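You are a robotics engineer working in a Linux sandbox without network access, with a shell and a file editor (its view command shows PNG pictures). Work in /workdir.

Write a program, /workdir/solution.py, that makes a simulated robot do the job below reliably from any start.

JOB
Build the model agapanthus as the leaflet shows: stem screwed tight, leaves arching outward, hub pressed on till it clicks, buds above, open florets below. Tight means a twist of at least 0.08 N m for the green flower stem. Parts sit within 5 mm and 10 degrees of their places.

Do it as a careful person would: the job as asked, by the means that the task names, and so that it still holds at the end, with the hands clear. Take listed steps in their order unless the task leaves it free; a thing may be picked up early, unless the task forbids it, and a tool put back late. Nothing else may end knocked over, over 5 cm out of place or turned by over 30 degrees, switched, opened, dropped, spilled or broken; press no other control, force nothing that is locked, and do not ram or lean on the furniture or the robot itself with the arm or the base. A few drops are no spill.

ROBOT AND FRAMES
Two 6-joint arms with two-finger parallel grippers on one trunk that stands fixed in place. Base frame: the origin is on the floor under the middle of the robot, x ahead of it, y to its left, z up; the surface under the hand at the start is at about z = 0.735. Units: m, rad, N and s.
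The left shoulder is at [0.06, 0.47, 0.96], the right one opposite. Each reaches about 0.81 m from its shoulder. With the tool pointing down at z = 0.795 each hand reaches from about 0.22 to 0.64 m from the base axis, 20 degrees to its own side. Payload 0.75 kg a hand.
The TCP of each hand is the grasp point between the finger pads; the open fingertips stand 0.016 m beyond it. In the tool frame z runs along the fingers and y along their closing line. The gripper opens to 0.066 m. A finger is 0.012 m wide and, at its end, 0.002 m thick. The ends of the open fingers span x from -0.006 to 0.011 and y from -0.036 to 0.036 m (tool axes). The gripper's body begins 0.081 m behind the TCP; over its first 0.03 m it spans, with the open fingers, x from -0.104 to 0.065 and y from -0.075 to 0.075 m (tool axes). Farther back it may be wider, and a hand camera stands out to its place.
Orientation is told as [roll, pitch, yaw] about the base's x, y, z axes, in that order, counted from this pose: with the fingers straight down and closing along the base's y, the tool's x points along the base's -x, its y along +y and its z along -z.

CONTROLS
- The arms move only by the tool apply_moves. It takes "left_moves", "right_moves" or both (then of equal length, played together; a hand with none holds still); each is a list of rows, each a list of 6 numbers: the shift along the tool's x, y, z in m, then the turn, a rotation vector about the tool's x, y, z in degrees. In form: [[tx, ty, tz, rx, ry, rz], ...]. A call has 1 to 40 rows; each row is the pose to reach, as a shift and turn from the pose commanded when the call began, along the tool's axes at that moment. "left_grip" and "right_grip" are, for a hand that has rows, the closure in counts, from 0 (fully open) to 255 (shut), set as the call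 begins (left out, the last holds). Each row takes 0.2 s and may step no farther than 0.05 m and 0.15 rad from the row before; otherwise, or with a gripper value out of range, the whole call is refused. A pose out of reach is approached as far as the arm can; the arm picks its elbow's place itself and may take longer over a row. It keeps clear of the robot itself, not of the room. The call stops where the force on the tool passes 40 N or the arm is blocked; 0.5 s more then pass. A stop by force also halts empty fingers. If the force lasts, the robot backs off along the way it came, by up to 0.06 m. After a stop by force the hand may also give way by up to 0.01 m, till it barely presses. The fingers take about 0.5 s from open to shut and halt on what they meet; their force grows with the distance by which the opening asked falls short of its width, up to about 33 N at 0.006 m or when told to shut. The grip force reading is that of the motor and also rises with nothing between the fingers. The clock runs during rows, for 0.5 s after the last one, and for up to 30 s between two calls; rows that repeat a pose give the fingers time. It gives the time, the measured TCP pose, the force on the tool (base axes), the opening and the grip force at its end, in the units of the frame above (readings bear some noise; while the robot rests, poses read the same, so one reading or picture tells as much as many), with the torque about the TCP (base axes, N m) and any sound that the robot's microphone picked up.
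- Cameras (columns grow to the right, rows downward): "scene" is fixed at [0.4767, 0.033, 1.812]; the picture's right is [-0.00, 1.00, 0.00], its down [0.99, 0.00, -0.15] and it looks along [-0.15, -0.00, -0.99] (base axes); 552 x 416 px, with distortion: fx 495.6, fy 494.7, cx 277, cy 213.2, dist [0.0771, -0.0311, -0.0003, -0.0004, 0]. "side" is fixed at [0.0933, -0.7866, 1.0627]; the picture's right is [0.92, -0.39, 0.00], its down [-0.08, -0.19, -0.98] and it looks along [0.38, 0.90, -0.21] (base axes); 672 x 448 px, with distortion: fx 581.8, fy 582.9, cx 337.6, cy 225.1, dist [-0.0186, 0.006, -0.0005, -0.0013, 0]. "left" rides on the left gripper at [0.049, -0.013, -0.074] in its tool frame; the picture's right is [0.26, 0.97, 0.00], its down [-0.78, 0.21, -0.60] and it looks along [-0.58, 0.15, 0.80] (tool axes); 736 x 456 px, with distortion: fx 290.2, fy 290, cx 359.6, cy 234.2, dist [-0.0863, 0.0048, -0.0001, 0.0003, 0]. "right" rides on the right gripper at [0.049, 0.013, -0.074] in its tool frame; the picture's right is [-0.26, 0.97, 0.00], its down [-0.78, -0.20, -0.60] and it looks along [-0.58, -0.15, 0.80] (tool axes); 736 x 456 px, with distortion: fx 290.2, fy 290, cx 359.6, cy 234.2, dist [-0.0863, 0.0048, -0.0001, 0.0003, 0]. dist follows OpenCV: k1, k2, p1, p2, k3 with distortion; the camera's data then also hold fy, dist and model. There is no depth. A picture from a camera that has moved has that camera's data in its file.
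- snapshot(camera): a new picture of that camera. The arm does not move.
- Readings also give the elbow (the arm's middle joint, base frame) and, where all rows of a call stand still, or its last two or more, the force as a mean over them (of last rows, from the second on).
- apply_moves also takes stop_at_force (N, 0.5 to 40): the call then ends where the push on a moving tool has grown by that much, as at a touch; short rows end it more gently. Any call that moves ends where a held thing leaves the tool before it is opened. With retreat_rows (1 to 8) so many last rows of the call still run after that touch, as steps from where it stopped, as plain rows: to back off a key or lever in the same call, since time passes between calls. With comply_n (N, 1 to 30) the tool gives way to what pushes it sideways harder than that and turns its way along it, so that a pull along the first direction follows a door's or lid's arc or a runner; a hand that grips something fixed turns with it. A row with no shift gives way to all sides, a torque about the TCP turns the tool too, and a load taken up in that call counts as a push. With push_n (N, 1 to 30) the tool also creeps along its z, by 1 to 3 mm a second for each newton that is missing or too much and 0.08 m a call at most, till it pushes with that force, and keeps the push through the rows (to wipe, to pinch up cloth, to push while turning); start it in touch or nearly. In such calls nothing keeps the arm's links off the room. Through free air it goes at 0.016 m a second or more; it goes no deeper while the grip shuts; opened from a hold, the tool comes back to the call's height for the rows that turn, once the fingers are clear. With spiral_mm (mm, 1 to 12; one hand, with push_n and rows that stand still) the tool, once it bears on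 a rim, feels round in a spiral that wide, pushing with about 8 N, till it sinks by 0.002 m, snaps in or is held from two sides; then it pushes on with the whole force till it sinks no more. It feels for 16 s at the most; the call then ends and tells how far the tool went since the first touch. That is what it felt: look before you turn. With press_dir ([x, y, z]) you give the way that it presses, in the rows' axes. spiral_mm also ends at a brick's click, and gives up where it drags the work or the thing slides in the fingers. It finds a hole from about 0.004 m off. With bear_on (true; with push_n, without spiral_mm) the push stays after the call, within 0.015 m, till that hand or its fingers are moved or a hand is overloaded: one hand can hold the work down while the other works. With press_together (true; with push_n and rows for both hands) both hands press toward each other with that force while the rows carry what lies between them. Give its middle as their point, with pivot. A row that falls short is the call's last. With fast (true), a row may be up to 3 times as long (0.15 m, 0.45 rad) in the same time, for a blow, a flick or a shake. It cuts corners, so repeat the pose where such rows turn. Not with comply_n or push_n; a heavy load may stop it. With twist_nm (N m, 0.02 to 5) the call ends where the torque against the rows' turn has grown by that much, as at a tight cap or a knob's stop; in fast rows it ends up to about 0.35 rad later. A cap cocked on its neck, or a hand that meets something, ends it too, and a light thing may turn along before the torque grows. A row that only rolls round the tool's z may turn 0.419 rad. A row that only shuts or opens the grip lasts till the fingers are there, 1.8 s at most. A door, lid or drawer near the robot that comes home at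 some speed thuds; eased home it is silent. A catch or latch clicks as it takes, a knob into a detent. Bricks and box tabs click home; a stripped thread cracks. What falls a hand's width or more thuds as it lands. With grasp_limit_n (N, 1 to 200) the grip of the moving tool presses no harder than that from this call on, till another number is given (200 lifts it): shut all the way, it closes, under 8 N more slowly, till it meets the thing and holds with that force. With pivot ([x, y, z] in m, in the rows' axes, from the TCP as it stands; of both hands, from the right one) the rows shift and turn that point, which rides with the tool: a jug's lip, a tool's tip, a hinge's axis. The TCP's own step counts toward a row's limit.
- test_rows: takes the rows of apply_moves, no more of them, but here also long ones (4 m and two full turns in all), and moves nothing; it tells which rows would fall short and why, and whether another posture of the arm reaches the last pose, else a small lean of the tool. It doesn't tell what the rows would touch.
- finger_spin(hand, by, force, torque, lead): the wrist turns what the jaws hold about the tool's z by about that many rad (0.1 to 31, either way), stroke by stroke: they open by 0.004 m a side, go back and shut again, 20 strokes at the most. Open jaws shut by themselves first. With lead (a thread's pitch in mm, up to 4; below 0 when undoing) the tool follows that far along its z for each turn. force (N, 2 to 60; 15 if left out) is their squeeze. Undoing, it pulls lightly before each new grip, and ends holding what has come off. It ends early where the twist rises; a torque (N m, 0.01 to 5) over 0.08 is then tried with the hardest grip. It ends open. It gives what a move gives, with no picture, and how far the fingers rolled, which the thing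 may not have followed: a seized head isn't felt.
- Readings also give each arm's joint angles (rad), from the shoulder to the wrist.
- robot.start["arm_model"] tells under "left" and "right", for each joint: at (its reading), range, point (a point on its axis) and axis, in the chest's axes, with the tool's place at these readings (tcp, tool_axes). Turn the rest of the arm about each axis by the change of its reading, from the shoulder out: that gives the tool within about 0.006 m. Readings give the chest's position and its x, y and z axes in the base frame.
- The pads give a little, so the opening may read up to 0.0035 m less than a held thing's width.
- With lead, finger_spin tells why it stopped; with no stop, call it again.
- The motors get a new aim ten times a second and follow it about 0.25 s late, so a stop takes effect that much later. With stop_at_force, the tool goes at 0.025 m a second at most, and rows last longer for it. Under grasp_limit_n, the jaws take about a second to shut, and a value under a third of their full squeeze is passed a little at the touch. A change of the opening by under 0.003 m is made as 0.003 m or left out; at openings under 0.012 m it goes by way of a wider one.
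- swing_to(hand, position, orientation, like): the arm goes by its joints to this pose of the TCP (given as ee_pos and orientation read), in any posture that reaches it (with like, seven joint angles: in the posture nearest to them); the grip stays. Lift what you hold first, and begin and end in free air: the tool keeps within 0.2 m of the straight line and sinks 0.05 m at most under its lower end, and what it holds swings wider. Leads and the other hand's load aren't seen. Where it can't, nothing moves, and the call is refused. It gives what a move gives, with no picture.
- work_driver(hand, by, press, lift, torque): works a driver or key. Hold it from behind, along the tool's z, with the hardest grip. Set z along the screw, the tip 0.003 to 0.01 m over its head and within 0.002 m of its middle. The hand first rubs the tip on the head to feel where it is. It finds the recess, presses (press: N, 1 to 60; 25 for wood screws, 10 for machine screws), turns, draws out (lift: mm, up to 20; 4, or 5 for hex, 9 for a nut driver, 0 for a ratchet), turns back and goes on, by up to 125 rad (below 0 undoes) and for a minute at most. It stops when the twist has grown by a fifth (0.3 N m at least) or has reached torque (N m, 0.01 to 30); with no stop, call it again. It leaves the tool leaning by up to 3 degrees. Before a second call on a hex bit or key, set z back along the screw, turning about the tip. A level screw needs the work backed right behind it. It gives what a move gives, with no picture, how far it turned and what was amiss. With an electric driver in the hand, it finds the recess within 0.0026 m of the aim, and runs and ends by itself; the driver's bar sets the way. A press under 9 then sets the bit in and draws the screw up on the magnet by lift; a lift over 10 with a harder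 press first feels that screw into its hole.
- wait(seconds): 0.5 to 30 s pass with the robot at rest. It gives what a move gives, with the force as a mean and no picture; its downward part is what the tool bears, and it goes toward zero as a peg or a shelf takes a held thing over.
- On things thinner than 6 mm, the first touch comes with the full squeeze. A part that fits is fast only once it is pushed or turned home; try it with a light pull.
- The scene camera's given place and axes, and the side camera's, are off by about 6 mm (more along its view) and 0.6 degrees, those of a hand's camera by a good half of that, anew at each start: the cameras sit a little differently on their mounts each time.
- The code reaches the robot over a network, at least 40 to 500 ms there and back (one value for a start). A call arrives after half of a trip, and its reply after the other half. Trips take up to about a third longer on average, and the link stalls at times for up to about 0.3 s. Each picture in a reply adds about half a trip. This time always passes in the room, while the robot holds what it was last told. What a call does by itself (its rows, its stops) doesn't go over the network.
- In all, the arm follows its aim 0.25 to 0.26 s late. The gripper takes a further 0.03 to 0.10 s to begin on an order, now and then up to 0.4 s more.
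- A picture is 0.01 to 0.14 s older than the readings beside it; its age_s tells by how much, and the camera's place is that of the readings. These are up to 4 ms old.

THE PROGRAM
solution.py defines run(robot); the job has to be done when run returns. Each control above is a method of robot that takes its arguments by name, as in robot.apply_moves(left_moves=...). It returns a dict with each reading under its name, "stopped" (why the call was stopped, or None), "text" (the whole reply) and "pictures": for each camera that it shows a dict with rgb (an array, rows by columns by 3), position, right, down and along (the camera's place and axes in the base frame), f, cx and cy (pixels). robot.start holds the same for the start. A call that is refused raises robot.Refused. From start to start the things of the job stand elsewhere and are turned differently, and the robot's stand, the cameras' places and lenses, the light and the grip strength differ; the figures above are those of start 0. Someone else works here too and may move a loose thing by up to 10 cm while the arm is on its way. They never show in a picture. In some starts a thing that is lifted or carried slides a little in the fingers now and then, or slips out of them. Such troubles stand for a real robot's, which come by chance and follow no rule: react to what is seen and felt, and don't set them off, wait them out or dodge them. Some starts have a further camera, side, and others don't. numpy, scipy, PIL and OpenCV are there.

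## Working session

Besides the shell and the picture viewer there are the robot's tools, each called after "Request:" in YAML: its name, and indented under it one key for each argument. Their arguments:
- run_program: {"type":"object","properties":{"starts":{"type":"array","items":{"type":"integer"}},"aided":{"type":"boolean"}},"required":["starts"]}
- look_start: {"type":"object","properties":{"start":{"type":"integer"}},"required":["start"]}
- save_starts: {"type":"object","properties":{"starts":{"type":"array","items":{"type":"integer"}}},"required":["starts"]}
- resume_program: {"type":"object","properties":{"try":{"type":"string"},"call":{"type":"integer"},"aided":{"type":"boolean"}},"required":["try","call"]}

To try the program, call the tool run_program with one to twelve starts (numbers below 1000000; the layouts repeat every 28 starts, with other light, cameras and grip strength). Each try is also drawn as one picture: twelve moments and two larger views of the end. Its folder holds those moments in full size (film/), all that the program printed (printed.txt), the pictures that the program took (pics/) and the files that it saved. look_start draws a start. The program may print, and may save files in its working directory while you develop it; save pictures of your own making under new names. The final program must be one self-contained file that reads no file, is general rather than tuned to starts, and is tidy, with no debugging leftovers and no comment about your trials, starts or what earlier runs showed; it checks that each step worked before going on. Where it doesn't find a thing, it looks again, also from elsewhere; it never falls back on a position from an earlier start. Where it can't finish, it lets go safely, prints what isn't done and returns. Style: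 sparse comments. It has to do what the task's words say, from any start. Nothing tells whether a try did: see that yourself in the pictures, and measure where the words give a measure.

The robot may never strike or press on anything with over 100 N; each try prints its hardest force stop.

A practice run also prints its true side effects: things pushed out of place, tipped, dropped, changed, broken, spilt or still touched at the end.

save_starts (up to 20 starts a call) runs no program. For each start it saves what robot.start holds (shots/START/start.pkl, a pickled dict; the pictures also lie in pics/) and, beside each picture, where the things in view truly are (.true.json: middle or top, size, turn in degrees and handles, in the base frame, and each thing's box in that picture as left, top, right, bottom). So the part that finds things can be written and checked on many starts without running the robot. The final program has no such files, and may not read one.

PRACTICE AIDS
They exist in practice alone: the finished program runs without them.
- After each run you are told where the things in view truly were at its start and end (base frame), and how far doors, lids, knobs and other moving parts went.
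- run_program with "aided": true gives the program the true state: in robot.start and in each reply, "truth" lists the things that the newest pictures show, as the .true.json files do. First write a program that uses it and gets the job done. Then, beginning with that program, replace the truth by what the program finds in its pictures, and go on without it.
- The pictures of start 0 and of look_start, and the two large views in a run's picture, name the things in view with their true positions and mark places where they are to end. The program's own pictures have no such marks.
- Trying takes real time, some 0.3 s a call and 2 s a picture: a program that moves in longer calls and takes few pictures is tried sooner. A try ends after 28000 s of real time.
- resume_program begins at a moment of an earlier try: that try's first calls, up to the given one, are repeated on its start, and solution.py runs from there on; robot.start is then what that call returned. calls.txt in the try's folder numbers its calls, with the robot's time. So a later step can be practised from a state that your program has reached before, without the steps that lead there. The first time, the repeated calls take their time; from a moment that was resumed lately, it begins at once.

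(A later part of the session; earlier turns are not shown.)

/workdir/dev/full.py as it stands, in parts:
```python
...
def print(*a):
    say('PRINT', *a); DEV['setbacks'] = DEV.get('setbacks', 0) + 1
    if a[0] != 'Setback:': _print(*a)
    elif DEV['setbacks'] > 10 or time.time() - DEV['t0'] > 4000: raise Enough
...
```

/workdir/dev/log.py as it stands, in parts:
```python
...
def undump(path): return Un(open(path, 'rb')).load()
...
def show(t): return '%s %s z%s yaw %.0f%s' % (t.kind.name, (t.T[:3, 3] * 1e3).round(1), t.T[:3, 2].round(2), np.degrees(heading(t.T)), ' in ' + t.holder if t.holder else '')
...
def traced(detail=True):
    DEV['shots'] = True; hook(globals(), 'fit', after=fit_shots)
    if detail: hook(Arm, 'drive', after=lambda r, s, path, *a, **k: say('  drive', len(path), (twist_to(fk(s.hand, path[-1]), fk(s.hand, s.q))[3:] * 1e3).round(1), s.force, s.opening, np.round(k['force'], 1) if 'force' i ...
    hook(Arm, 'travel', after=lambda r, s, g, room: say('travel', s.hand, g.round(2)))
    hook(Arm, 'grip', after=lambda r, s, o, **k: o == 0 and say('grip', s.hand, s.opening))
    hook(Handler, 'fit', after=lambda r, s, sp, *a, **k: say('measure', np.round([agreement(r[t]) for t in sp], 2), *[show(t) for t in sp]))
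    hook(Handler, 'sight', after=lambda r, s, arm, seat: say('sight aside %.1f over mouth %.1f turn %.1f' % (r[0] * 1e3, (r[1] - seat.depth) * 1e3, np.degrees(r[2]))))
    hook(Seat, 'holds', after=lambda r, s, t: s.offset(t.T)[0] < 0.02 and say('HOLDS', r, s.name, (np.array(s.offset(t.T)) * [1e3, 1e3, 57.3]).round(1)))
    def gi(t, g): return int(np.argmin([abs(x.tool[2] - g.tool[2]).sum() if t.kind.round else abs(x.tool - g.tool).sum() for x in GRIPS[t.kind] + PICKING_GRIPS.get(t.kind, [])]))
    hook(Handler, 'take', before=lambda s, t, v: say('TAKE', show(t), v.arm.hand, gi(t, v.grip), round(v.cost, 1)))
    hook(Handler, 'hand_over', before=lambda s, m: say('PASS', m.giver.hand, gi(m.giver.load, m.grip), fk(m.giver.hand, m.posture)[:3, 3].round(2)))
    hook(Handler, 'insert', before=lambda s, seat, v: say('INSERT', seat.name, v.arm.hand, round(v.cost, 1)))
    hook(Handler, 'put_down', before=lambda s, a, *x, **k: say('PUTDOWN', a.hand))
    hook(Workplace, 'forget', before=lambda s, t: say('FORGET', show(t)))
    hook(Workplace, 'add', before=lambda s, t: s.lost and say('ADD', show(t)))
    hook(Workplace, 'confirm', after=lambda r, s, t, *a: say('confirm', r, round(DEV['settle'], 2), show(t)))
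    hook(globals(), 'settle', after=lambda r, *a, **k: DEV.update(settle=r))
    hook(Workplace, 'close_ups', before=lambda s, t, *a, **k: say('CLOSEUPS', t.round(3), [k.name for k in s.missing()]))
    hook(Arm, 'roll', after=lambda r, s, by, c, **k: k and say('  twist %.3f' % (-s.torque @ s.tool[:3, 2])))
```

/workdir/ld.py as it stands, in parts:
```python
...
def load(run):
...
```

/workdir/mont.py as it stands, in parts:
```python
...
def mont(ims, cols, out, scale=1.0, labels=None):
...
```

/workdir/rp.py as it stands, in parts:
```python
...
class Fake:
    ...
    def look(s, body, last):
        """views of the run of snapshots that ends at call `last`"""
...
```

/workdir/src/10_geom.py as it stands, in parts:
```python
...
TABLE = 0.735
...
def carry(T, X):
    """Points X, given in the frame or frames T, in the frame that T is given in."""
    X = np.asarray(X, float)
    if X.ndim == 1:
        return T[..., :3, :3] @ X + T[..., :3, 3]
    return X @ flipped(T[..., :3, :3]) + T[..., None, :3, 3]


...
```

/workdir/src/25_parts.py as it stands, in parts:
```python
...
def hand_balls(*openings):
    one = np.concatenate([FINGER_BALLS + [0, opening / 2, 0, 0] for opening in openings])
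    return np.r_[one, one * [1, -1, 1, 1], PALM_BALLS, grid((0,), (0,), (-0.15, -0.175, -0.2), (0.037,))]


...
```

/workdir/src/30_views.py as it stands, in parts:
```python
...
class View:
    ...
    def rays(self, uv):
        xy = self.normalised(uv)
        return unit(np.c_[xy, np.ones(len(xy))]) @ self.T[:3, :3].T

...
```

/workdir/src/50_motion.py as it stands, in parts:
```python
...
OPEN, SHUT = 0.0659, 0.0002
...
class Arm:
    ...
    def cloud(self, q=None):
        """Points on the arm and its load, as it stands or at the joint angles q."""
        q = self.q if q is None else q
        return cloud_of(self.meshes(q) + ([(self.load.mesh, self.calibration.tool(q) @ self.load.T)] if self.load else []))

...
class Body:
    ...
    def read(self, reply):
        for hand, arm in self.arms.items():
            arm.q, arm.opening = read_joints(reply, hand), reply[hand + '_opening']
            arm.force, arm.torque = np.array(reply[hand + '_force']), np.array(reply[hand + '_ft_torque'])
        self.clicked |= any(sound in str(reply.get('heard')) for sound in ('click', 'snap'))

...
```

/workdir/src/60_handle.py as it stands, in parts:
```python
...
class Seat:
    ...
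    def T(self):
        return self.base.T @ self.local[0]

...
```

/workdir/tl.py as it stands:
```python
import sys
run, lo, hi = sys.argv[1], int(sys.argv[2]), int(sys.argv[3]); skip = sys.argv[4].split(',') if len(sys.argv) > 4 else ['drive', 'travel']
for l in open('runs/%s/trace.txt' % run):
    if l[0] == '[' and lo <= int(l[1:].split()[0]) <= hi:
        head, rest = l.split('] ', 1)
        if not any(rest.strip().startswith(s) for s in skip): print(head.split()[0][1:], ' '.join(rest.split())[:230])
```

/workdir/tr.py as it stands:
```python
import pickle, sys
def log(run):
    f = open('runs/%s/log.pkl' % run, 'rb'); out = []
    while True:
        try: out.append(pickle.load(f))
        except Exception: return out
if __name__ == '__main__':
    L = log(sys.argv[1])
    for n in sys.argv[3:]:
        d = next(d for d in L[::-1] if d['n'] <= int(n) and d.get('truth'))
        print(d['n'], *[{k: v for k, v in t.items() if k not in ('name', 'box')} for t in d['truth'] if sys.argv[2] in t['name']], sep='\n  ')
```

```bash
cd /workdir; python tl.py 032_start12 0 300 drive | cut -c1-190 | head -120
```

```text
3 travel left [-0.15 -0.35 1.75 0. 1.35 0. ]
6 travel right [-0.15 -0.35 1.75 0. 1.35 0. ]
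7 travel left [ 0.13 -0.04 2.03 1.41 0.7 0.47]
9 travel left [ 0.72 -0.15 2. -0.12 0.65 0.5 ]
11 travel left [ 0.44 0.17 1.46 0.2 0.98 -2. ]
13 travel left [ 0.71 0.43 0.79 -0.16 1.57 -0.73]
15 travel left [0.75 0.4 1.26 0. 0.94 1.74]
17 travel left [ 1.03 0.47 1.46 -0.95 1. -1.34]
19 travel left [ 1.33 0.08 2.05 -1.46 1.1 -1.29]
21 travel left [ 1.3 0.93 0.76 -1.13 1.71 0.4 ]
23 travel left [ 0.72 0.66 0.96 -0.09 1.41 -1.65]
25 travel left [ 0.29 0.23 1.71 -0.57 1.11 -1.91]
27 travel left [ 0.27 -0.36 2.32 0.02 1.04 0.03]
29 travel left [-0.15 -0.35 1.75 0. 1.35 0. ]
30 travel right [ 0.26 0.18 2.06 1.55 0.94 -1.02]
32 travel right [ 0.63 0.1 1.74 0.16 0.58 -1.31]
34 travel right [ 0.82 0.4 1.14 -0.34 1.02 -1.43]
36 travel right [ 0.85 0.66 0.94 -0.18 0.75 1.87]
38 travel right [ 1.12 0.15 1.64 -0.72 0.66 1.72]
40 travel right [0.54 0.05 1.79 0.73 0.39 1.74]
43 travel right [ 1.13 0.25 1.86 -1.58 0.65 -1.94]
45 travel right [ 1.4 0.92 0.58 -0.92 1.69 -0.71]
47 travel right [ 0.66 0.7 0.87 0.26 1.55 -1.68]
49 travel right [ 0.28 0.18 1.7 -0. 1.17 -1.21]
51 travel right [ 0.8 0.09 1.84 -0.16 1.4 0.81]
53 travel right [-0.15 -0.35 1.75 0. 1.35 0. ]
55 CLOSEUPS [0.359 0.581 0.747] ['floret']
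56 travel left [-0.19 0.11 2.15 -0.25 1.02 0.82]
58 travel left [-0.61 0.46 1.73 0.28 1.52 1.69]
59 CLOSEUPS [0.656 0.491 0.747] ['floret']
60 travel left [-0.39 1.04 0.69 0.53 1.41 1.86]
62 travel left [ 0.02 0.95 0.63 -0.25 1.47 2.72]
63 CLOSEUPS [ 0.674 -0.269 0.748] ['floret']
64 travel right [ 0.28 0.65 1.35 0.13 0.5 -2.04]
66 travel right [-0.03 0.69 1.62 1.38 0.91 -1.57]
67 CLOSEUPS [ 0.334 -0.209 0.748] ['floret']
68 travel right [ 0.08 0.32 2.21 1. 1.03 -1.53]
70 travel right [ 1.38 0.04 2.46 -1.31 0.63 2.34]
71 CLOSEUPS [0.355 0.391 0.747] ['floret']
72 travel left [ 0.38 0.65 1.46 -0.13 1.58 1.45]
74 travel left [ 0.91 0.71 1.71 -0.71 1.71 1.19]
75 CLOSEUPS [0.756 0.43 0.747] ['floret']
77 travel left [ 0.24 0.7 1.68 -2.05 0.5 -2.1 ]
79 travel left [-0.1 0.73 1.31 0.42 0.63 -0.45]
80 CLOSEUPS [ 0.554 -0.249 0.748] ['floret']
81 travel right [ 0.83 0.45 1.68 -0.86 0.88 2.23]
83 travel right [0.34 0.61 1.25 0.31 1.15 2.72]
84 CLOSEUPS [0.535 0.211 0.747] ['floret']
85 travel left [0.16 0.75 1.17 0.64 1.28 0.63]
87 travel left [0.34 0.9 0.8 0.3 1.63 2.52]
88 CLOSEUPS [0.456 0.491 0.782] ['floret']
89 travel left [-0.61 0.75 1.45 0.8 1.69 2.51]
91 travel left [-0.33 0.43 1.6 0.25 1.26 1.71]
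92 CLOSEUPS [0.355 0.291 0.747] ['floret']
93 travel left [ 0.85 0.71 1.28 -0.31 1.78 1.85]
95 travel left [ 0.63 0.31 1.86 -0.2 1.23 -1.32]
96 CLOSEUPS [ 0.514 -0.109 0.747] ['floret']
97 travel right [ 1.01 0.54 1.75 -0.94 0.58 0.92]
99 travel right [ 0.93 0.69 1.28 -0.73 0.97 2.92]
100 CLOSEUPS [ 0.474 -0.009 0.747] ['floret']
101 travel right [ 1.08 0.73 1.17 -0.61 1.02 2.82]
103 travel right [0.55 0.97 0.78 0.63 1.29 2.65]
104 CLOSEUPS [0.295 0.372 0.747] ['floret']
105 travel left [-0.38 0.07 2.5 0.57 0.89 -1.27]
107 travel left [ 1.12 0.19 2.34 -0.7 1.1 1.67]
108 POINT stem0_108
110 travel left [ 0.73 0.59 1.53 -0.03 0.8 -0.07]
111 measure [0.15] plinth [455. 116.5 735. ] z[-0. 0. 1.] yaw 2
111 measure [0.2] plinth [449. 115.3 734.7] z[-0. 0. 1.] yaw 3
112 PRINT Setback: the plinth is not where it should be
112 POINT recover_112
114 travel left [-0.15 -0.35 1.75 0. 1.35 0. ]
115 travel right [-0.15 -0.35 1.75 0. 1.35 0. ]
117 CLOSEUPS [0.455 0.115 0.765] ['floret']
118 travel left [0.37 0.16 1.84 0.58 1.06 1.14]
121 travel left [ 1.19 0.32 1.66 -0.75 0.99 1.63]
123 travel left [0.21 0.67 1.17 0.59 1.47 2.54]
124 confirm False 0.25 plinth [455.5 115.2 735. ] z[-0. -0. 1.] yaw 0
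124 FORGET plinth [455.5 115.2 735. ] z[-0. -0. 1.] yaw 0
124 confirm True 0.86 floret [542.9 -22.2 737.2] z[-0.97 0.09 0.22] yaw -99
124 confirm True 0.61 floret [595.4 214.7 735.4] z[-0.97 -0.08 0.22] yaw -84
124 confirm True 0.79 floret [364.9 267.8 735. ] z[ 0.85 -0.47 0.23] yaw 112
124 confirm False 0.25 plinth [455.5 115.2 735. ] z[-0. -0. 1.] yaw 0
124 ADD plinth [545.1 118.4 735. ] z[-0. 0. 1.] yaw 1
124 CLOSEUPS [0.36 0.58 0.739] ['floret']
125 travel left [-0.1 0.62 1.53 -0.43 1.53 2.5 ]
127 travel left [-0.54 0.6 1.53 0.03 1.62 2.9 ]
128 CLOSEUPS [0.405 0.512 1.019] ['floret']
129 travel left [-0.59 0.04 1.43 0.4 1.83 2.57]
131 travel left [-0.2 -0.26 1.62 0.16 1.59 2.15]
132 CLOSEUPS [0.451 0.481 0.807] ['floret']
133 travel left [-0.22 0.13 1.89 0.27 1.12 1.81]
135 travel left [-0. -0.18 2.39 0.06 0.49 0.02]
136 CLOSEUPS [ 0.654 -0.209 0.748] ['floret']
137 travel right [0.13 0.71 1.47 1.07 0.8 0.73]
139 travel right [0.01 1.1 0.8 0.96 1.24 2.91]
140 CLOSEUPS [ 0.354 -0.089 0.747] ['floret']
141 travel right [0.65 0.7 1.16 0.54 1.57 1.98]
143 travel right [ 1.23 0.34 1.9 -0.68 0.8 0.15]
144 CLOSEUPS [0.676 0.43 0.747] ['floret']
145 travel left [-0.3 1.11 0.67 0.81 1.58 2.04]
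147 travel left [-0.04 0.8 1.04 0.22 0.95 1.61]
148 CLOSEUPS [ 0.354 -0.269 0.748] ['floret']
149 travel right [ 0.95 -0.07 2.47 -0.81 0.64 0.53]
151 travel right [ 0.17 0.22 2.04 0.56 0.92 -1.75]
152 CLOSEUPS [ 0.314 -0.049 0.747] ['floret']
153 travel right [ 0.45 0.76 1.31 0.72 1.51 -1.6 ]
155 travel right [0.88 0.87 0.86 0.35 1.65 1.48]
156 CLOSEUPS [ 0.713 -0.33 0.748] ['floret']
157 travel right [-0.02 0.61 1.6 0.89 0.4 -1.19]
159 apply_moves {'stopped': 'stopped in row 11 (right hand): the force on the tool passed its limit at 48 N (the readings are from after the stop); the commanded pose is now the measured one
159 PRINT Setback: the right arm stopped: stopped in row 11 (right hand): the force on the tool passed its limit at 48 N (the readings are from after the stop); the commanded pose is now the
159 POINT recover_159
160 wait {'stops so far': '1, the hardest at 48 N'}
161 apply_moves {'stops so far': '1, the hardest at 48 N'}
161 travel left [-0.15 -0.35 1.75 0. 1.35 0. ]
162 apply_moves {'stops so far': '1, the hardest at 48 N'}
163 swing_to {'stops so far': '1, the hardest at 48 N'}
164 apply_moves {'stops so far': '1, the hardest at 48 N'}
164 travel right [-0.15 -0.35 1.75 0. 1.35 0. ]
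```

```bash
cd /workdir; sed -i "s/after=lambda r, s, arm, seat: say('sight/after=lambda r, s, arm, seat, **k: say('sight/" dev/log.py; cat rp.py; cat pc.py; cat src/40_plan.py; python - <<'E'
import pickle
f=open('runs/032_start12/log.pkl','rb'); L=[]
while True:
    try: L.append(pickle.load(f))
    except EOFError: break
for d in L[156:161]:
    print(d['n'], d['call'], {k:v for k,v in d.items() if k.startswith('right')}); 
print(L[158]['text']); print(L[158]['args'])
E
```

```text
from off import *
import json, sys
from tr import log
class Fake:
    class Refused(Exception): pass
    def __init__(s, run): s.run = run; s.L = {d['n']: d for d in log(run)}; s.n = 0; S = [n for n, d in s.L.items() if d['call'] == 'snapshot']; P = sorted((f for f in glob.glob('runs/%s/pics/*.png' % run) if '/000_' not in f), key=lambda f: int(f.split('/')[-1].split('_')[0])); s.files = dict(zip(S[::-1], P[::-1]))
    def pic(s, n, cam):
        base = s.files[n][:-4]; assert base.endswith(cam); p = json.load(open(base + '.json')); p['rgb'] = cv2.imread(base + '.png')[..., ::-1].copy(); return p
    def snapshot(s, camera): s.n += 1; return {'pictures': {camera: s.pic(s.n, camera)}}
    def look(s, body, last):
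        """views of the run of snapshots that ends at call `last`"""
        n = last
        while s.L[n]['call'] == 'snapshot': n -= 1
        body.robot = s; body.read(s.L[n]); cams = []
        for k in range(last, n, -1):
            if s.L[k]['args']['camera'] in cams: break
            cams.insert(0, s.L[k]['args']['camera'])
        s.n = last - len(cams); return body.look(*cams)
def ck(run, n):
    f = max((f for f in glob.glob('runs/%s/d/*.pkl' % run) if 'hunt' not in f and int(f[:-4].split('_')[-1]) <= n), key=lambda f: int(f[:-4].split('_')[-1]))
    return rebuilt(undump(f))
def tagged(run, tag, lo, hi):
    return [n for l in open('runs/%s/trace.txt' % run) if l[0] == '[' and ('] ' + tag) in l and lo <= (n := int(l[1:].split()[0])) <= hi]
# pc.py RUN:call[,call..][@x,y,r] ... -> raw pictures of snapshot calls
import sys, glob, cv2, numpy as np
from tr import log
from mont import mont
ims, labels = [], []
for a in sys.argv[1:]:
    run, calls = a.split(':'); L = log(run); S = [d['n'] for d in L if d['call'] == 'snapshot']
    P = sorted((f for f in glob.glob('runs/%s/pics/*.png' % run) if '/000_' not in f), key=lambda f: int(f.split('/')[-1].split('_')[0])); F = dict(zip(S[::-1], P[::-1]))
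    for n in eval('[%s]' % calls):
        n = max(k for k in F if k <= n); ims.append(cv2.resize(cv2.imread(F[n]), (736, 456))); labels.append('%s %d %s' % (run[9:], n, F[n].split('_')[-1][:-4]))
mont(ims, 2, 'v/a.png', 1 if len(ims) <= 4 else 0.8, labels)


# ---------------------------------------------------- clearance and routes

STAND = Mesh(block(-100, 195, -620, 620, 760, 840), *[block(-40, 150, y - 85, y + 85, 840, 985) for y in (-470, 470)], grain=0.015)
LEVERS = np.array([0.6, 0.6, 0.45, 0.2, 0.22, 0.12])
HORIZON = 0.03


class Failure(Exception):
    """A step didn't work out."""


class Blocked(Failure):
    """There is no free way."""


class Lost(Failure):
    def __init__(self, thing):
        super().__init__('the %s is not where it should be' % thing.kind.name)
        self.thing = thing


def comfort(q, stretch):
    """How far postures are from the arm's limits: positive if usable, 1 if well inside."""
    limits = np.minimum(q - Q_LOW, Q_HIGH - q).min(-1)
    return np.min([(limits - 0.1) / 0.25, (0.595 - stretch) / 0.03, (stretch - 0.22) / 0.05,
                   (q[..., 4] - 0.25) / 0.3, (1.85 - q[..., 4]) / 0.1, np.ones_like(stretch)], 0)


def distance(a, b):
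    return norm((a - b) * LEVERS, axis=-1)


class Room:
    """Clouds of points that an arm has to keep clear of."""

    def __init__(self, clouds, floor=TABLE):
        self.tree = cKDTree(np.concatenate([STAND.skin, *clouds]), 32, balanced_tree=False)
        self.floor = floor

    def gaps(self, centres, radii):
        gaps = np.minimum(centres[..., 2] - self.floor - radii, HORIZON)
        for group in (radii <= 0.016, radii > 0.016):
            if group.any():
                near = self.tree.query(centres[..., group, :], distance_upper_bound=HORIZON + radii[group].max())[0]
                gaps[..., group] = np.minimum(gaps[..., group], near - radii[group])
        return gaps

    def clearance(self, T, balls):
        return self.gaps(carry(T, balls[:, :3]), balls[:, 3]).min(-1)

    def arm_clearance(self, calibration, q, balls):
        tool, elbow, wrist = chain(calibration.hand, q + calibration.zeros)
        forearm = wrist[..., None, :] + np.linspace(0, 0.8, 6)[:, None] * (elbow - wrist)[..., None, :]
        return np.minimum(self.clearance(calibration.base @ tool, balls), self.gaps(forearm, np.full(6, 0.042)).min(-1))


class Route:
    """The search for an arm's way between two postures. The farther from both, the more clearance it keeps."""

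    def __init__(self, room, calibration, ends, balls):
        self.room, self.calibration, self.ends, self.balls = room, calibration, np.array(ends), balls
        self.at_ends, self.tools, self.margin = self.gaps(self.ends), calibration.tool(self.ends), 0.018

    def gaps(self, q):
        return self.room.arm_clearance(self.calibration, q, self.balls)

    @staticmethod
    def leg(a, b):
        return np.linspace(a, b, 2 + int(np.abs((b - a) * LEVERS).sum() / 0.014))[1:]

    def advance(self, a, b):
        """The posture b if the straight way to it is free, else one well before the obstacle."""
        way = self.leg(a, b)
        for first in range(0, len(way), 16):
            q = way[first:first + 16]
            away = norm(self.calibration.tool(q)[:, None, :3, 3] - self.tools[:, :3, 3], axis=2)
            blocked = self.gaps(q) < np.minimum((self.at_ends - 0.003 + 8 * self.margin * away).min(1), self.margin)
            if blocked.any():
                return np.r_[[a], way][int(0.6 * (first + blocked.argmax()))]
        return b

    def beside(self, q, rng):
        """A posture drawn back and up from q, or one anywhere around it."""
        T = shift(rng.random(3) ** 2 * [-0.06, 0, 0.2]) @ self.calibration.tool(q) @ shift(-0.1 * rng.random() * EZ)
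        drawn, stretch = self.calibration.joints(T)
        if stretch > 0.6 or rng.random() < 0.4:
            drawn = q + rng.random() * (0.12 * rng.normal(size=6) / LEVERS - [0, 0.3, 0, 0, 0, 0])
        return np.clip(drawn, [-1, -1.2, 0.5, -3, 0.2, -3], [2, 1.15, 2.6, 3, 1.85, 3])

    def corners(self, rng):
        """Grows ways from both ends till they meet."""
        trees = [[[end]] for end in self.ends]

        def grow(tree, q):
            way = min(tree, key=lambda way: distance(way[-1], q))
            tree.append(way + [self.advance(way[-1], q)])
            return tree[-1][-1]

        for attempt in range(240):
            self.margin = 0.018 if attempt < 80 else 0.008
            own, other = trees[attempt % 2], trees[1 - attempt % 2]
            q = grow(own, self.beside(own[rng.integers(len(own))][-1], rng)) if attempt else own[0][0]
            if grow(other, q) is q:
                return trees[0][-1] + trees[1][-1][-2::-1]
        raise Blocked('no free way for the %s arm' % self.calibration.hand)

    def path(self, rng):
        corners, legs = self.corners(rng), []
        while len(corners) > 1:
            far = next((k for k in range(len(corners) - 1, 1, -1) if self.advance(corners[0], corners[k]) is corners[k]), 1)
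            legs.append(self.leg(corners[0], corners[far]))
            corners = corners[far:]
        return np.concatenate(legs)


def viewpoints(calibration, targets, distances, rng, count=1500, lowest=0.15):
    """Postures that show one of the targets in the free part of the hand's picture, and their cameras' poses."""
    height, turn = rng.uniform(lowest, 1, count), rng.uniform(0, 2 * np.pi, count)
    back = np.c_[np.sqrt(1 - height[:, None] ** 2) * np.c_[np.cos(turn), np.sin(turn)], height]
    eye = rng.choice(np.atleast_2d(targets), count) + rng.uniform(*distances, (count, 1)) * back
    sight = np.c_[rng.uniform(-0.3, 0.3, count), rng.uniform(-0.45, -0.25, count), np.ones(count)]
    camera = pose(frame(-back, rng.normal(size=(count, 3))) @ flipped(frame(sight, EX)), eye)
    q, stretch = calibration.joints(camera @ inv(calibration.mount))
    usable = comfort(q, stretch) > 0
    return q[usable], camera[usable]
157 apply_moves {'right_ee_pos': [0.6399, -0.4217, 0.843], 'right_orientation': [0.024, -0.724, 0.421], 'right_force': [1.3, 0.7, 0.1], 'right_ft_torque': [-0.03, 0.0, 0.0], 'right_opening': 0.066, 'right_gripper_force': 0.1, 'right_joint angles': [-0.023, 0.609, 0.0, 1.602, 0.888, 0.407, -1.192], 'right_elbow': [0.281, -0.4749, 1.1721], "right joints allow a turn about the tool's z of": [4.189, -1.745]}
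158 snapshot {}
159 apply_moves {'right_ee_pos': [0.6878, -0.4131, 0.8503], 'right_orientation': [-0.355, -0.536, 1.611], 'right_force': [-16.3, -1.3, 7.4], 'right_ft_torque': [-0.63, -2.12, -1.39], 'right_opening': 0.066, 'right_gripper_force': 0.1, 'right_joint angles': [-0.073, 0.923, 0.0, 0.925, 0.637, 1.047, -1.845], 'right_elbow': [0.3348, -0.49, 1.0929], "right joints allow a turn about the tool's z of": [4.887, -1.222]}
160 wait {'right_ee_pos': [0.6878, -0.4129, 0.8504], 'right_orientation': [-0.356, -0.536, 1.609], 'right_force': [-16.6, -1.6, 6.5], 'right_mean force': [-16.76, -1.01, 6.66], 'right_ft_torque': [-0.47, -1.85, -1.2], 'right_opening': 0.066, 'right_gripper_force': 0.0, 'right_joint angles': [-0.073, 0.922, 0.0, 0.927, 0.637, 1.044, -1.843], 'right_elbow': [0.3339, -0.4898, 1.094]}
161 apply_moves {'right_ee_pos': [0.6878, -0.4127, 0.8506], 'right_orientation': [-0.355, -0.537, 1.606], 'right_force': [-12.8, -0.9, 4.1], 'right_ft_torque': [-0.34, -1.45, -0.95], 'right_opening': 0.066, 'right_gripper_force': 0.0, 'right_joint angles': [-0.073, 0.922, 0.0, 0.929, 0.637, 1.042, -1.841], 'right_elbow': [0.3339, -0.4898, 1.094]}
t: 439.7
left_ee_pos: [0.6766, 0.4617, 0.8632]
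left_orientation: [-0.337, 0.225, 1.717]
left_force: [2.6, -0.2, 1.4]
left_ft_torque: [0.0, 0.12, -0.03]
left_opening: 0.066
left_gripper_force: 0.0
left_joint angles: [-0.044, 0.799, 0.0, 1.042, 0.218, 0.949, 1.616]
left_elbow: [0.316, 0.4811, 1.127]
right_ee_pos: [0.6878, -0.4131, 0.8503]
right_orientation: [-0.355, -0.536, 1.611]
right_force: [-16.3, -1.3, 7.4]
right_ft_torque: [-0.63, -2.12, -1.39]
right_opening: 0.066
right_gripper_force: 0.1
right_joint angles: [-0.073, 0.923, 0.0, 0.925, 0.637, 1.047, -1.845]
right_elbow: [0.3348, -0.49, 1.0929]
right joints allow a turn about the tool's z of: [4.887, -1.222]
chest position: [-0.0006, 0.0002, 0.96]
chest axes: [[1.0, 0.0001, 0.0009], [-0.0001, 1.0, -0.0001], [-0.0009, 0.0001, 1.0]]
stops so far: 1, the hardest at 48 N
stopped in row 11 (right hand): the force on the tool passed its limit at 48 N (the readings are from after the stop); the commanded pose is now the measured one
{'right_moves': [[-0.004713109582778707, -0.002510815313043424, 0.012125147660219493, -2.8435477951836523, 0.5500879510140677, -6.789577140734109], [-0.013790829383561243, -0.0030451857897760837, 0.017727690194169643, -5.236119704717018, 0.3913771215691364, -13.405704188589198], [-0.02144483843624656, -0.0038871795335297943, 0.022519471238239996, -7.5285136057935, 0.2246042557383842, -20.05790809418117], [-0.027692159994170296, -0.005073333457835227, 0.02654538414481844, -9.738940746013222, 0.062472306261241846, -26.738952227865973], [-0.032553211008469196, -0.0066359430345300785, 0.029839903791742395, -11.886380400409776, -0.08370423962416773, -33.44179620565234], [-0.03605122624734847, -0.008602547100084568, 0.03242701363991213, -13.990882657614025, -0.203972781635806, -40.159728379861214], [-0.038211108068933464, -0.01099522425810362, 0.03431972570906727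, -16.073744415403887, -0.2897567896058678, -46.886011754782054], [-0.03905836518450567, -0.013829528712714367, 0.03551954583594663, -18.157613733782085, -0.33393408692897636, -53.61313671199613], [-0.0389555278052679, -0.01569732118701317, 0.035897260796865615, -19.388589135762476, -0.33823896032243506, -57.55115856123337], [-0.038771054781001735, -0.016570579416854248, 0.03598897613170915, -19.941431287082427, -0.33489694121743996, -59.3041403218676], [-0.038694875540339124, -0.016852557028270265, 0.036008409742600556, -20.11796885142035, -0.333163950055768, -59.861380270435355], [-0.038694875540339124, -0.016852557028270265, 0.036008409742600556, -20.11796885142035, -0.333163950055768, -59.861380270435355], [-0.04769518119086702, -0.015787900877510253, 0.028862208213905338, -19.336278225081546, -0.9386663189806965, -59.97880718992397]]}
```

```bash
cd /workdir; python pc.py 032_start12:158,140,138,65; grep -n "BENCH\|LEAN" src/25_parts.py; grep -n -A14 "^BENCH" src/25_parts.py; ls runs/032_start12/pics | grep -v "left\|right"; python - <<'E'
from rp import *
s,v=undump('runs/032_start12/d/hunt_55.pkl')
for t in s.things: print(show(t))
E
```

```text
81:LEAN = np.radians(15)
83:BENCH = Kind('bench', block(-350, 145, -484, 484, -20, 0, 'grey'), block(0, 4, -210, 210, 0, 300, 'grey', spin(LEAN, 1)),
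83:BENCH = Kind('bench', block(-350, 145, -484, 484, -20, 0, 'grey'), block(0, 4, -210, 210, 0, 300, 'grey', spin(LEAN, 1)),
84-             block(160, 162, -600, 600, 0, 480), block(15, 160, -560, 560, 485, 700), grain=0.012)
85-BOARD = Kind('bud board', block(-95, 95, -125, 125, 0, 24.6, 'wood'), grain=0.005)
86-RACK = Kind('leaf rack', block(-100, 100, -89.3, 15.4, 0, 23, 'wood'), block(-100, 100, 14.4, 85, 0, 3.5, 'wood'),
87-            *[lathe([(2.8, 0), (2.8, 10)], None, peg, 6) for peg in RACK_PEGS], grain=0.005)
88-PLINTH = Kind('plinth', block(-55, 55, -55, 55, 0, 23.3, 'grey'), block(-50, 50, -50, 50, 23.3, 39.4, 'grey'),
89-              lathe([(2.94, 38.4), (2.94, 49.1), (1.94, 51.6)], 'grey'),
90-              *[block(-1.95, 1.95, -7.6, 7.6, 0, 0.01, 'hole', slot) for slot in SLOTS], grain=0.004)
91-STEM = Kind('stem', lathe([(12.4, 0), (12.4, 13.4)], 'green'), lathe([(6.6, 12.4), (6.6, 134.5)], 'green', sides=16),
92-            lathe([(3.9, 133.5), (3.9, 142.4), (2.5, 145.2)], 'green'), round=True, centre=(0, 0, 58))
93-LEAF = Kind('leaf', strap([(0, 0, 14, 2.85), (0, 20.9, 15, 2.85), (0.3, 39.3, 18, 2.7), (5.7, 59.1, 20, 2.5),
94-                           (16.9, 76.6, 20, 2.3), (34, 88.3, 18.1, 2.1), (53.2, 92, 13.1, 1.9), (70.7, 87.7, 2.5, 1.7)]),
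95-            centre=(13, 0, 53))
96-HUB = Kind('hub', lathe([(7.3, 0), (7.3, 22.5)], 'green'),
97-           lathe([(13 * np.sin(a), 27.5 - 13 * np.cos(a)) for a in np.linspace(0.4, 2.2, 6)], 'green', sides=16),
000_scene.json
000_scene.png
000_side.json
000_side.png
071_scene.json
071_scene.png
072_side.json
072_side.png
146_scene.json
146_scene.png
147_side.json
147_side.png
200_scene.json
200_scene.png
201_side.json
201_side.png
bench [614.7 120.6 735.2] z[0. 0. 1.] yaw -0
bud board [454.5 393.4 735.1] z[ 0. -0.  1.] yaw -0
leaf rack [ 450.7 -174.7  735.1] z[0. 0. 1.] yaw -0
plinth [455.5 115.2 735. ] z[-0. -0.  1.] yaw 0
```

View /workdir/v/a.png

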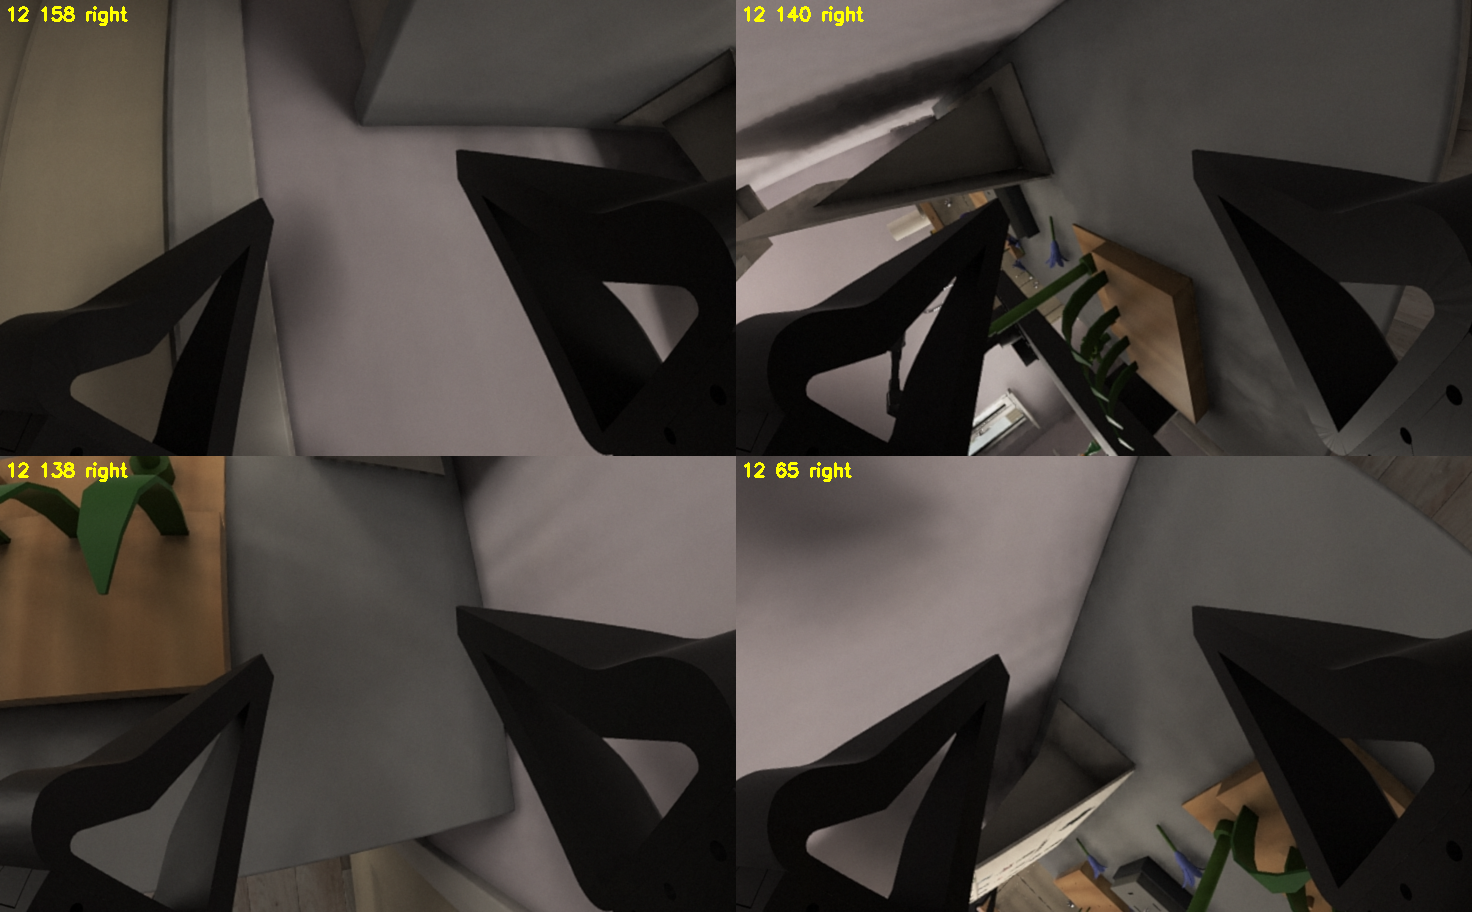

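View /workdir/runs/032_start12/pics/000_side.png

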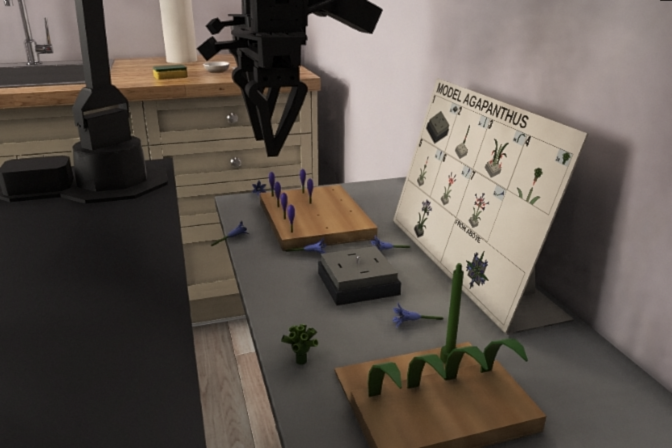

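View /workdir/runs/032_start12/pics/071_scene.png

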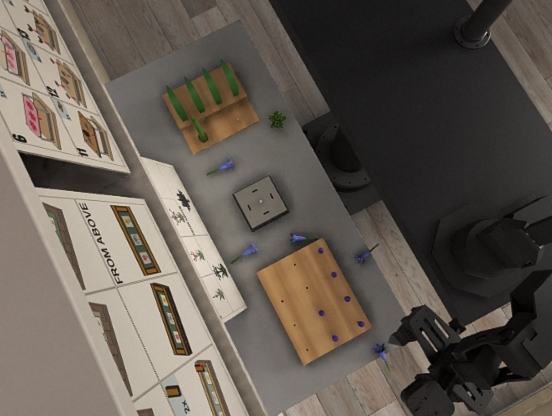

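```bash
cd /workdir; python - <<'E'
from rp import *
s,v=undump('runs/032_start12/d/hunt_55.pkl')
F=Fake('032_start12')
def onz(view,uv,z=TABLE):
    r=view.rays(np.array(uv,float)); return view.T[:3,3]+r*((z-view.T[2,3])/r[:,2])[:,None]
w=F.look(s.body,138)[0]; print(onz(w,[[514,352],[470,100],[452,5],[300,405]]))
w=F.look(s.body,158)[0]; print(onz(w,[[360,124],[600,127]]))
w=F.look(s.body,65)[0]; print(onz(w,[[1135-736,2],[1055-736,700-456],[1133-736,768-456]]))
a=s.arms['right']; s.body.read(F.L[159]); c=a.cloud(); print(c[c[:,0].argmax()])
b=carry(a.tool,hand_balls(OPEN)[:,:3]); print((b[:,0]+hand_balls(OPEN)[:,3]).max())
E
sed -n 108,147p src/25_parts.py
```

```text
[[ 0.7454 -0.3757  0.735 ]
 [ 0.7439 -0.1657  0.735 ]
 [ 0.7477 -0.0657  0.735 ]
 [ 0.5809 -0.3743  0.735 ]]
[[ 0.7418 -0.3796  0.735 ]
 [ 0.7428 -0.097   0.735 ]]
[[ 0.7472 -0.331   0.735 ]
 [ 0.7386 -0.0758  0.735 ]
 [ 0.6147 -0.079   0.735 ]]
[ 0.7388 -0.4933  0.9175]
0.7401285262855055
def finger(*rings, tone=None, side=1, opening=0.0):
    return loft([(oblong(*ring) + EY * opening / 2) * [1, side, 1] for ring in rings], tone)


PAD = np.array([0.003, 0, 0.01])
TIP, KNUCKLE = np.array([-1.45, 8.5, -0.1, 1.55, 15.2]), np.array([-19.2, 17.9, 4.9, 23.3, -33])
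FINGER_ROOT = ((-20, 19, 4, 24, -31), (-24, 23, 4.5, 29, -37), (-28, 27, 5, 30, -47), (-24, 24, 6, 31, -75))
FINGERS = {side: Mesh(finger(TIP + [-1, 1, -0.2, 1, 1], *FINGER_ROOT, side=side), grain=0.005) for side in (1, -1)}
PALM = Mesh(block(-36, 29, -78, 78, -100, -76), block(29, 63, -27, 27, -90, -76), block(-114, -40, -25, 25, -135, -96),
            block(-40, 22, -27, 27, -132, -100), grain=0.008)
LINKS = [Mesh(block(-a, a, -a, a, -20, 1000 * length + b), grain=0.012)
         for a, b, length in ((36, 30, UPPER_ARM), (28, 20, FOREARM), (27, -130, HAND))]
FINGER_BALLS = packed(finger(*[TIP + share * (KNUCKLE - TIP) for share in (0, 0.08, 0.18, 0.32, 0.5, 0.72, 1)],
                             *FINGER_ROOT[2:])[0])
PALM_BALLS = np.concatenate([packed(body[0], 0.02) for body in PALM.bodies])


def hand_meshes(tool, opening):
    return [(mesh, tool @ shift(side * EY * opening / 2)) for side, mesh in FINGERS.items()] + [(PALM, tool)]


def arm_meshes(hand, q, tool, opening):
    """The (mesh, pose) pairs of an arm, fingers first."""
    joints = np.array([shoulder(hand), *chain(hand, q)[1:], tool[:3, 3]])
    links = pose(frame(np.diff(joints, axis=0), [0.01, 0.02, 1]), joints[:3])
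    return [*hand_meshes(tool, opening), *zip(LINKS, links)]


def cloud_of(meshes):
    return np.concatenate([carry(T, mesh.skin) for mesh, T in meshes])


def hand_balls(*openings):
    one = np.concatenate([FINGER_BALLS + [0, opening / 2, 0, 0] for opening in openings])
    return np.r_[one, one * [1, -1, 1, 1], PALM_BALLS, grid((0,), (0,), (-0.15, -0.175, -0.2), (0.037,))]


def load_balls(kind, T):
    points = kind.mesh.skin[np.unique(np.rint(kind.mesh.skin / 0.008), axis=0, return_index=True)[1]]
    return np.c_[carry(T, points), np.full(len(points), 0.002)]
```

```bash
cd /workdir; cat mont.py; python - <<'E'
import glob,cv2
from mont import mont
fs=[sorted(glob.glob('shots/%d/pics/*scene.png'%k))[0] for k in range(28)]
mont([cv2.imread(f) for f in fs],7,'v/a.png',0.5,[str(k) for k in range(28)])
E
```

```text
import sys, cv2, numpy as np
def mont(ims, cols, out, scale=1.0, labels=None):
    h=max(i.shape[0] for i in ims); w=max(i.shape[1] for i in ims)
    rows=(len(ims)+cols-1)//cols
    M=np.zeros((rows*h,cols*w,3),np.uint8)
    for k,i in enumerate(ims):
        r,c=divmod(k,cols); M[r*h:r*h+i.shape[0],c*w:c*w+i.shape[1]]=i
        if labels: cv2.putText(M,str(labels[k]),(c*w+5,r*h+20),cv2.FONT_HERSHEY_SIMPLEX,0.6,(0,255,255),2)
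    if scale!=1: M=cv2.resize(M,None,fx=scale,fy=scale,interpolation=cv2.INTER_AREA if scale<1 else cv2.INTER_CUBIC)
    cv2.imwrite(out,M)
```

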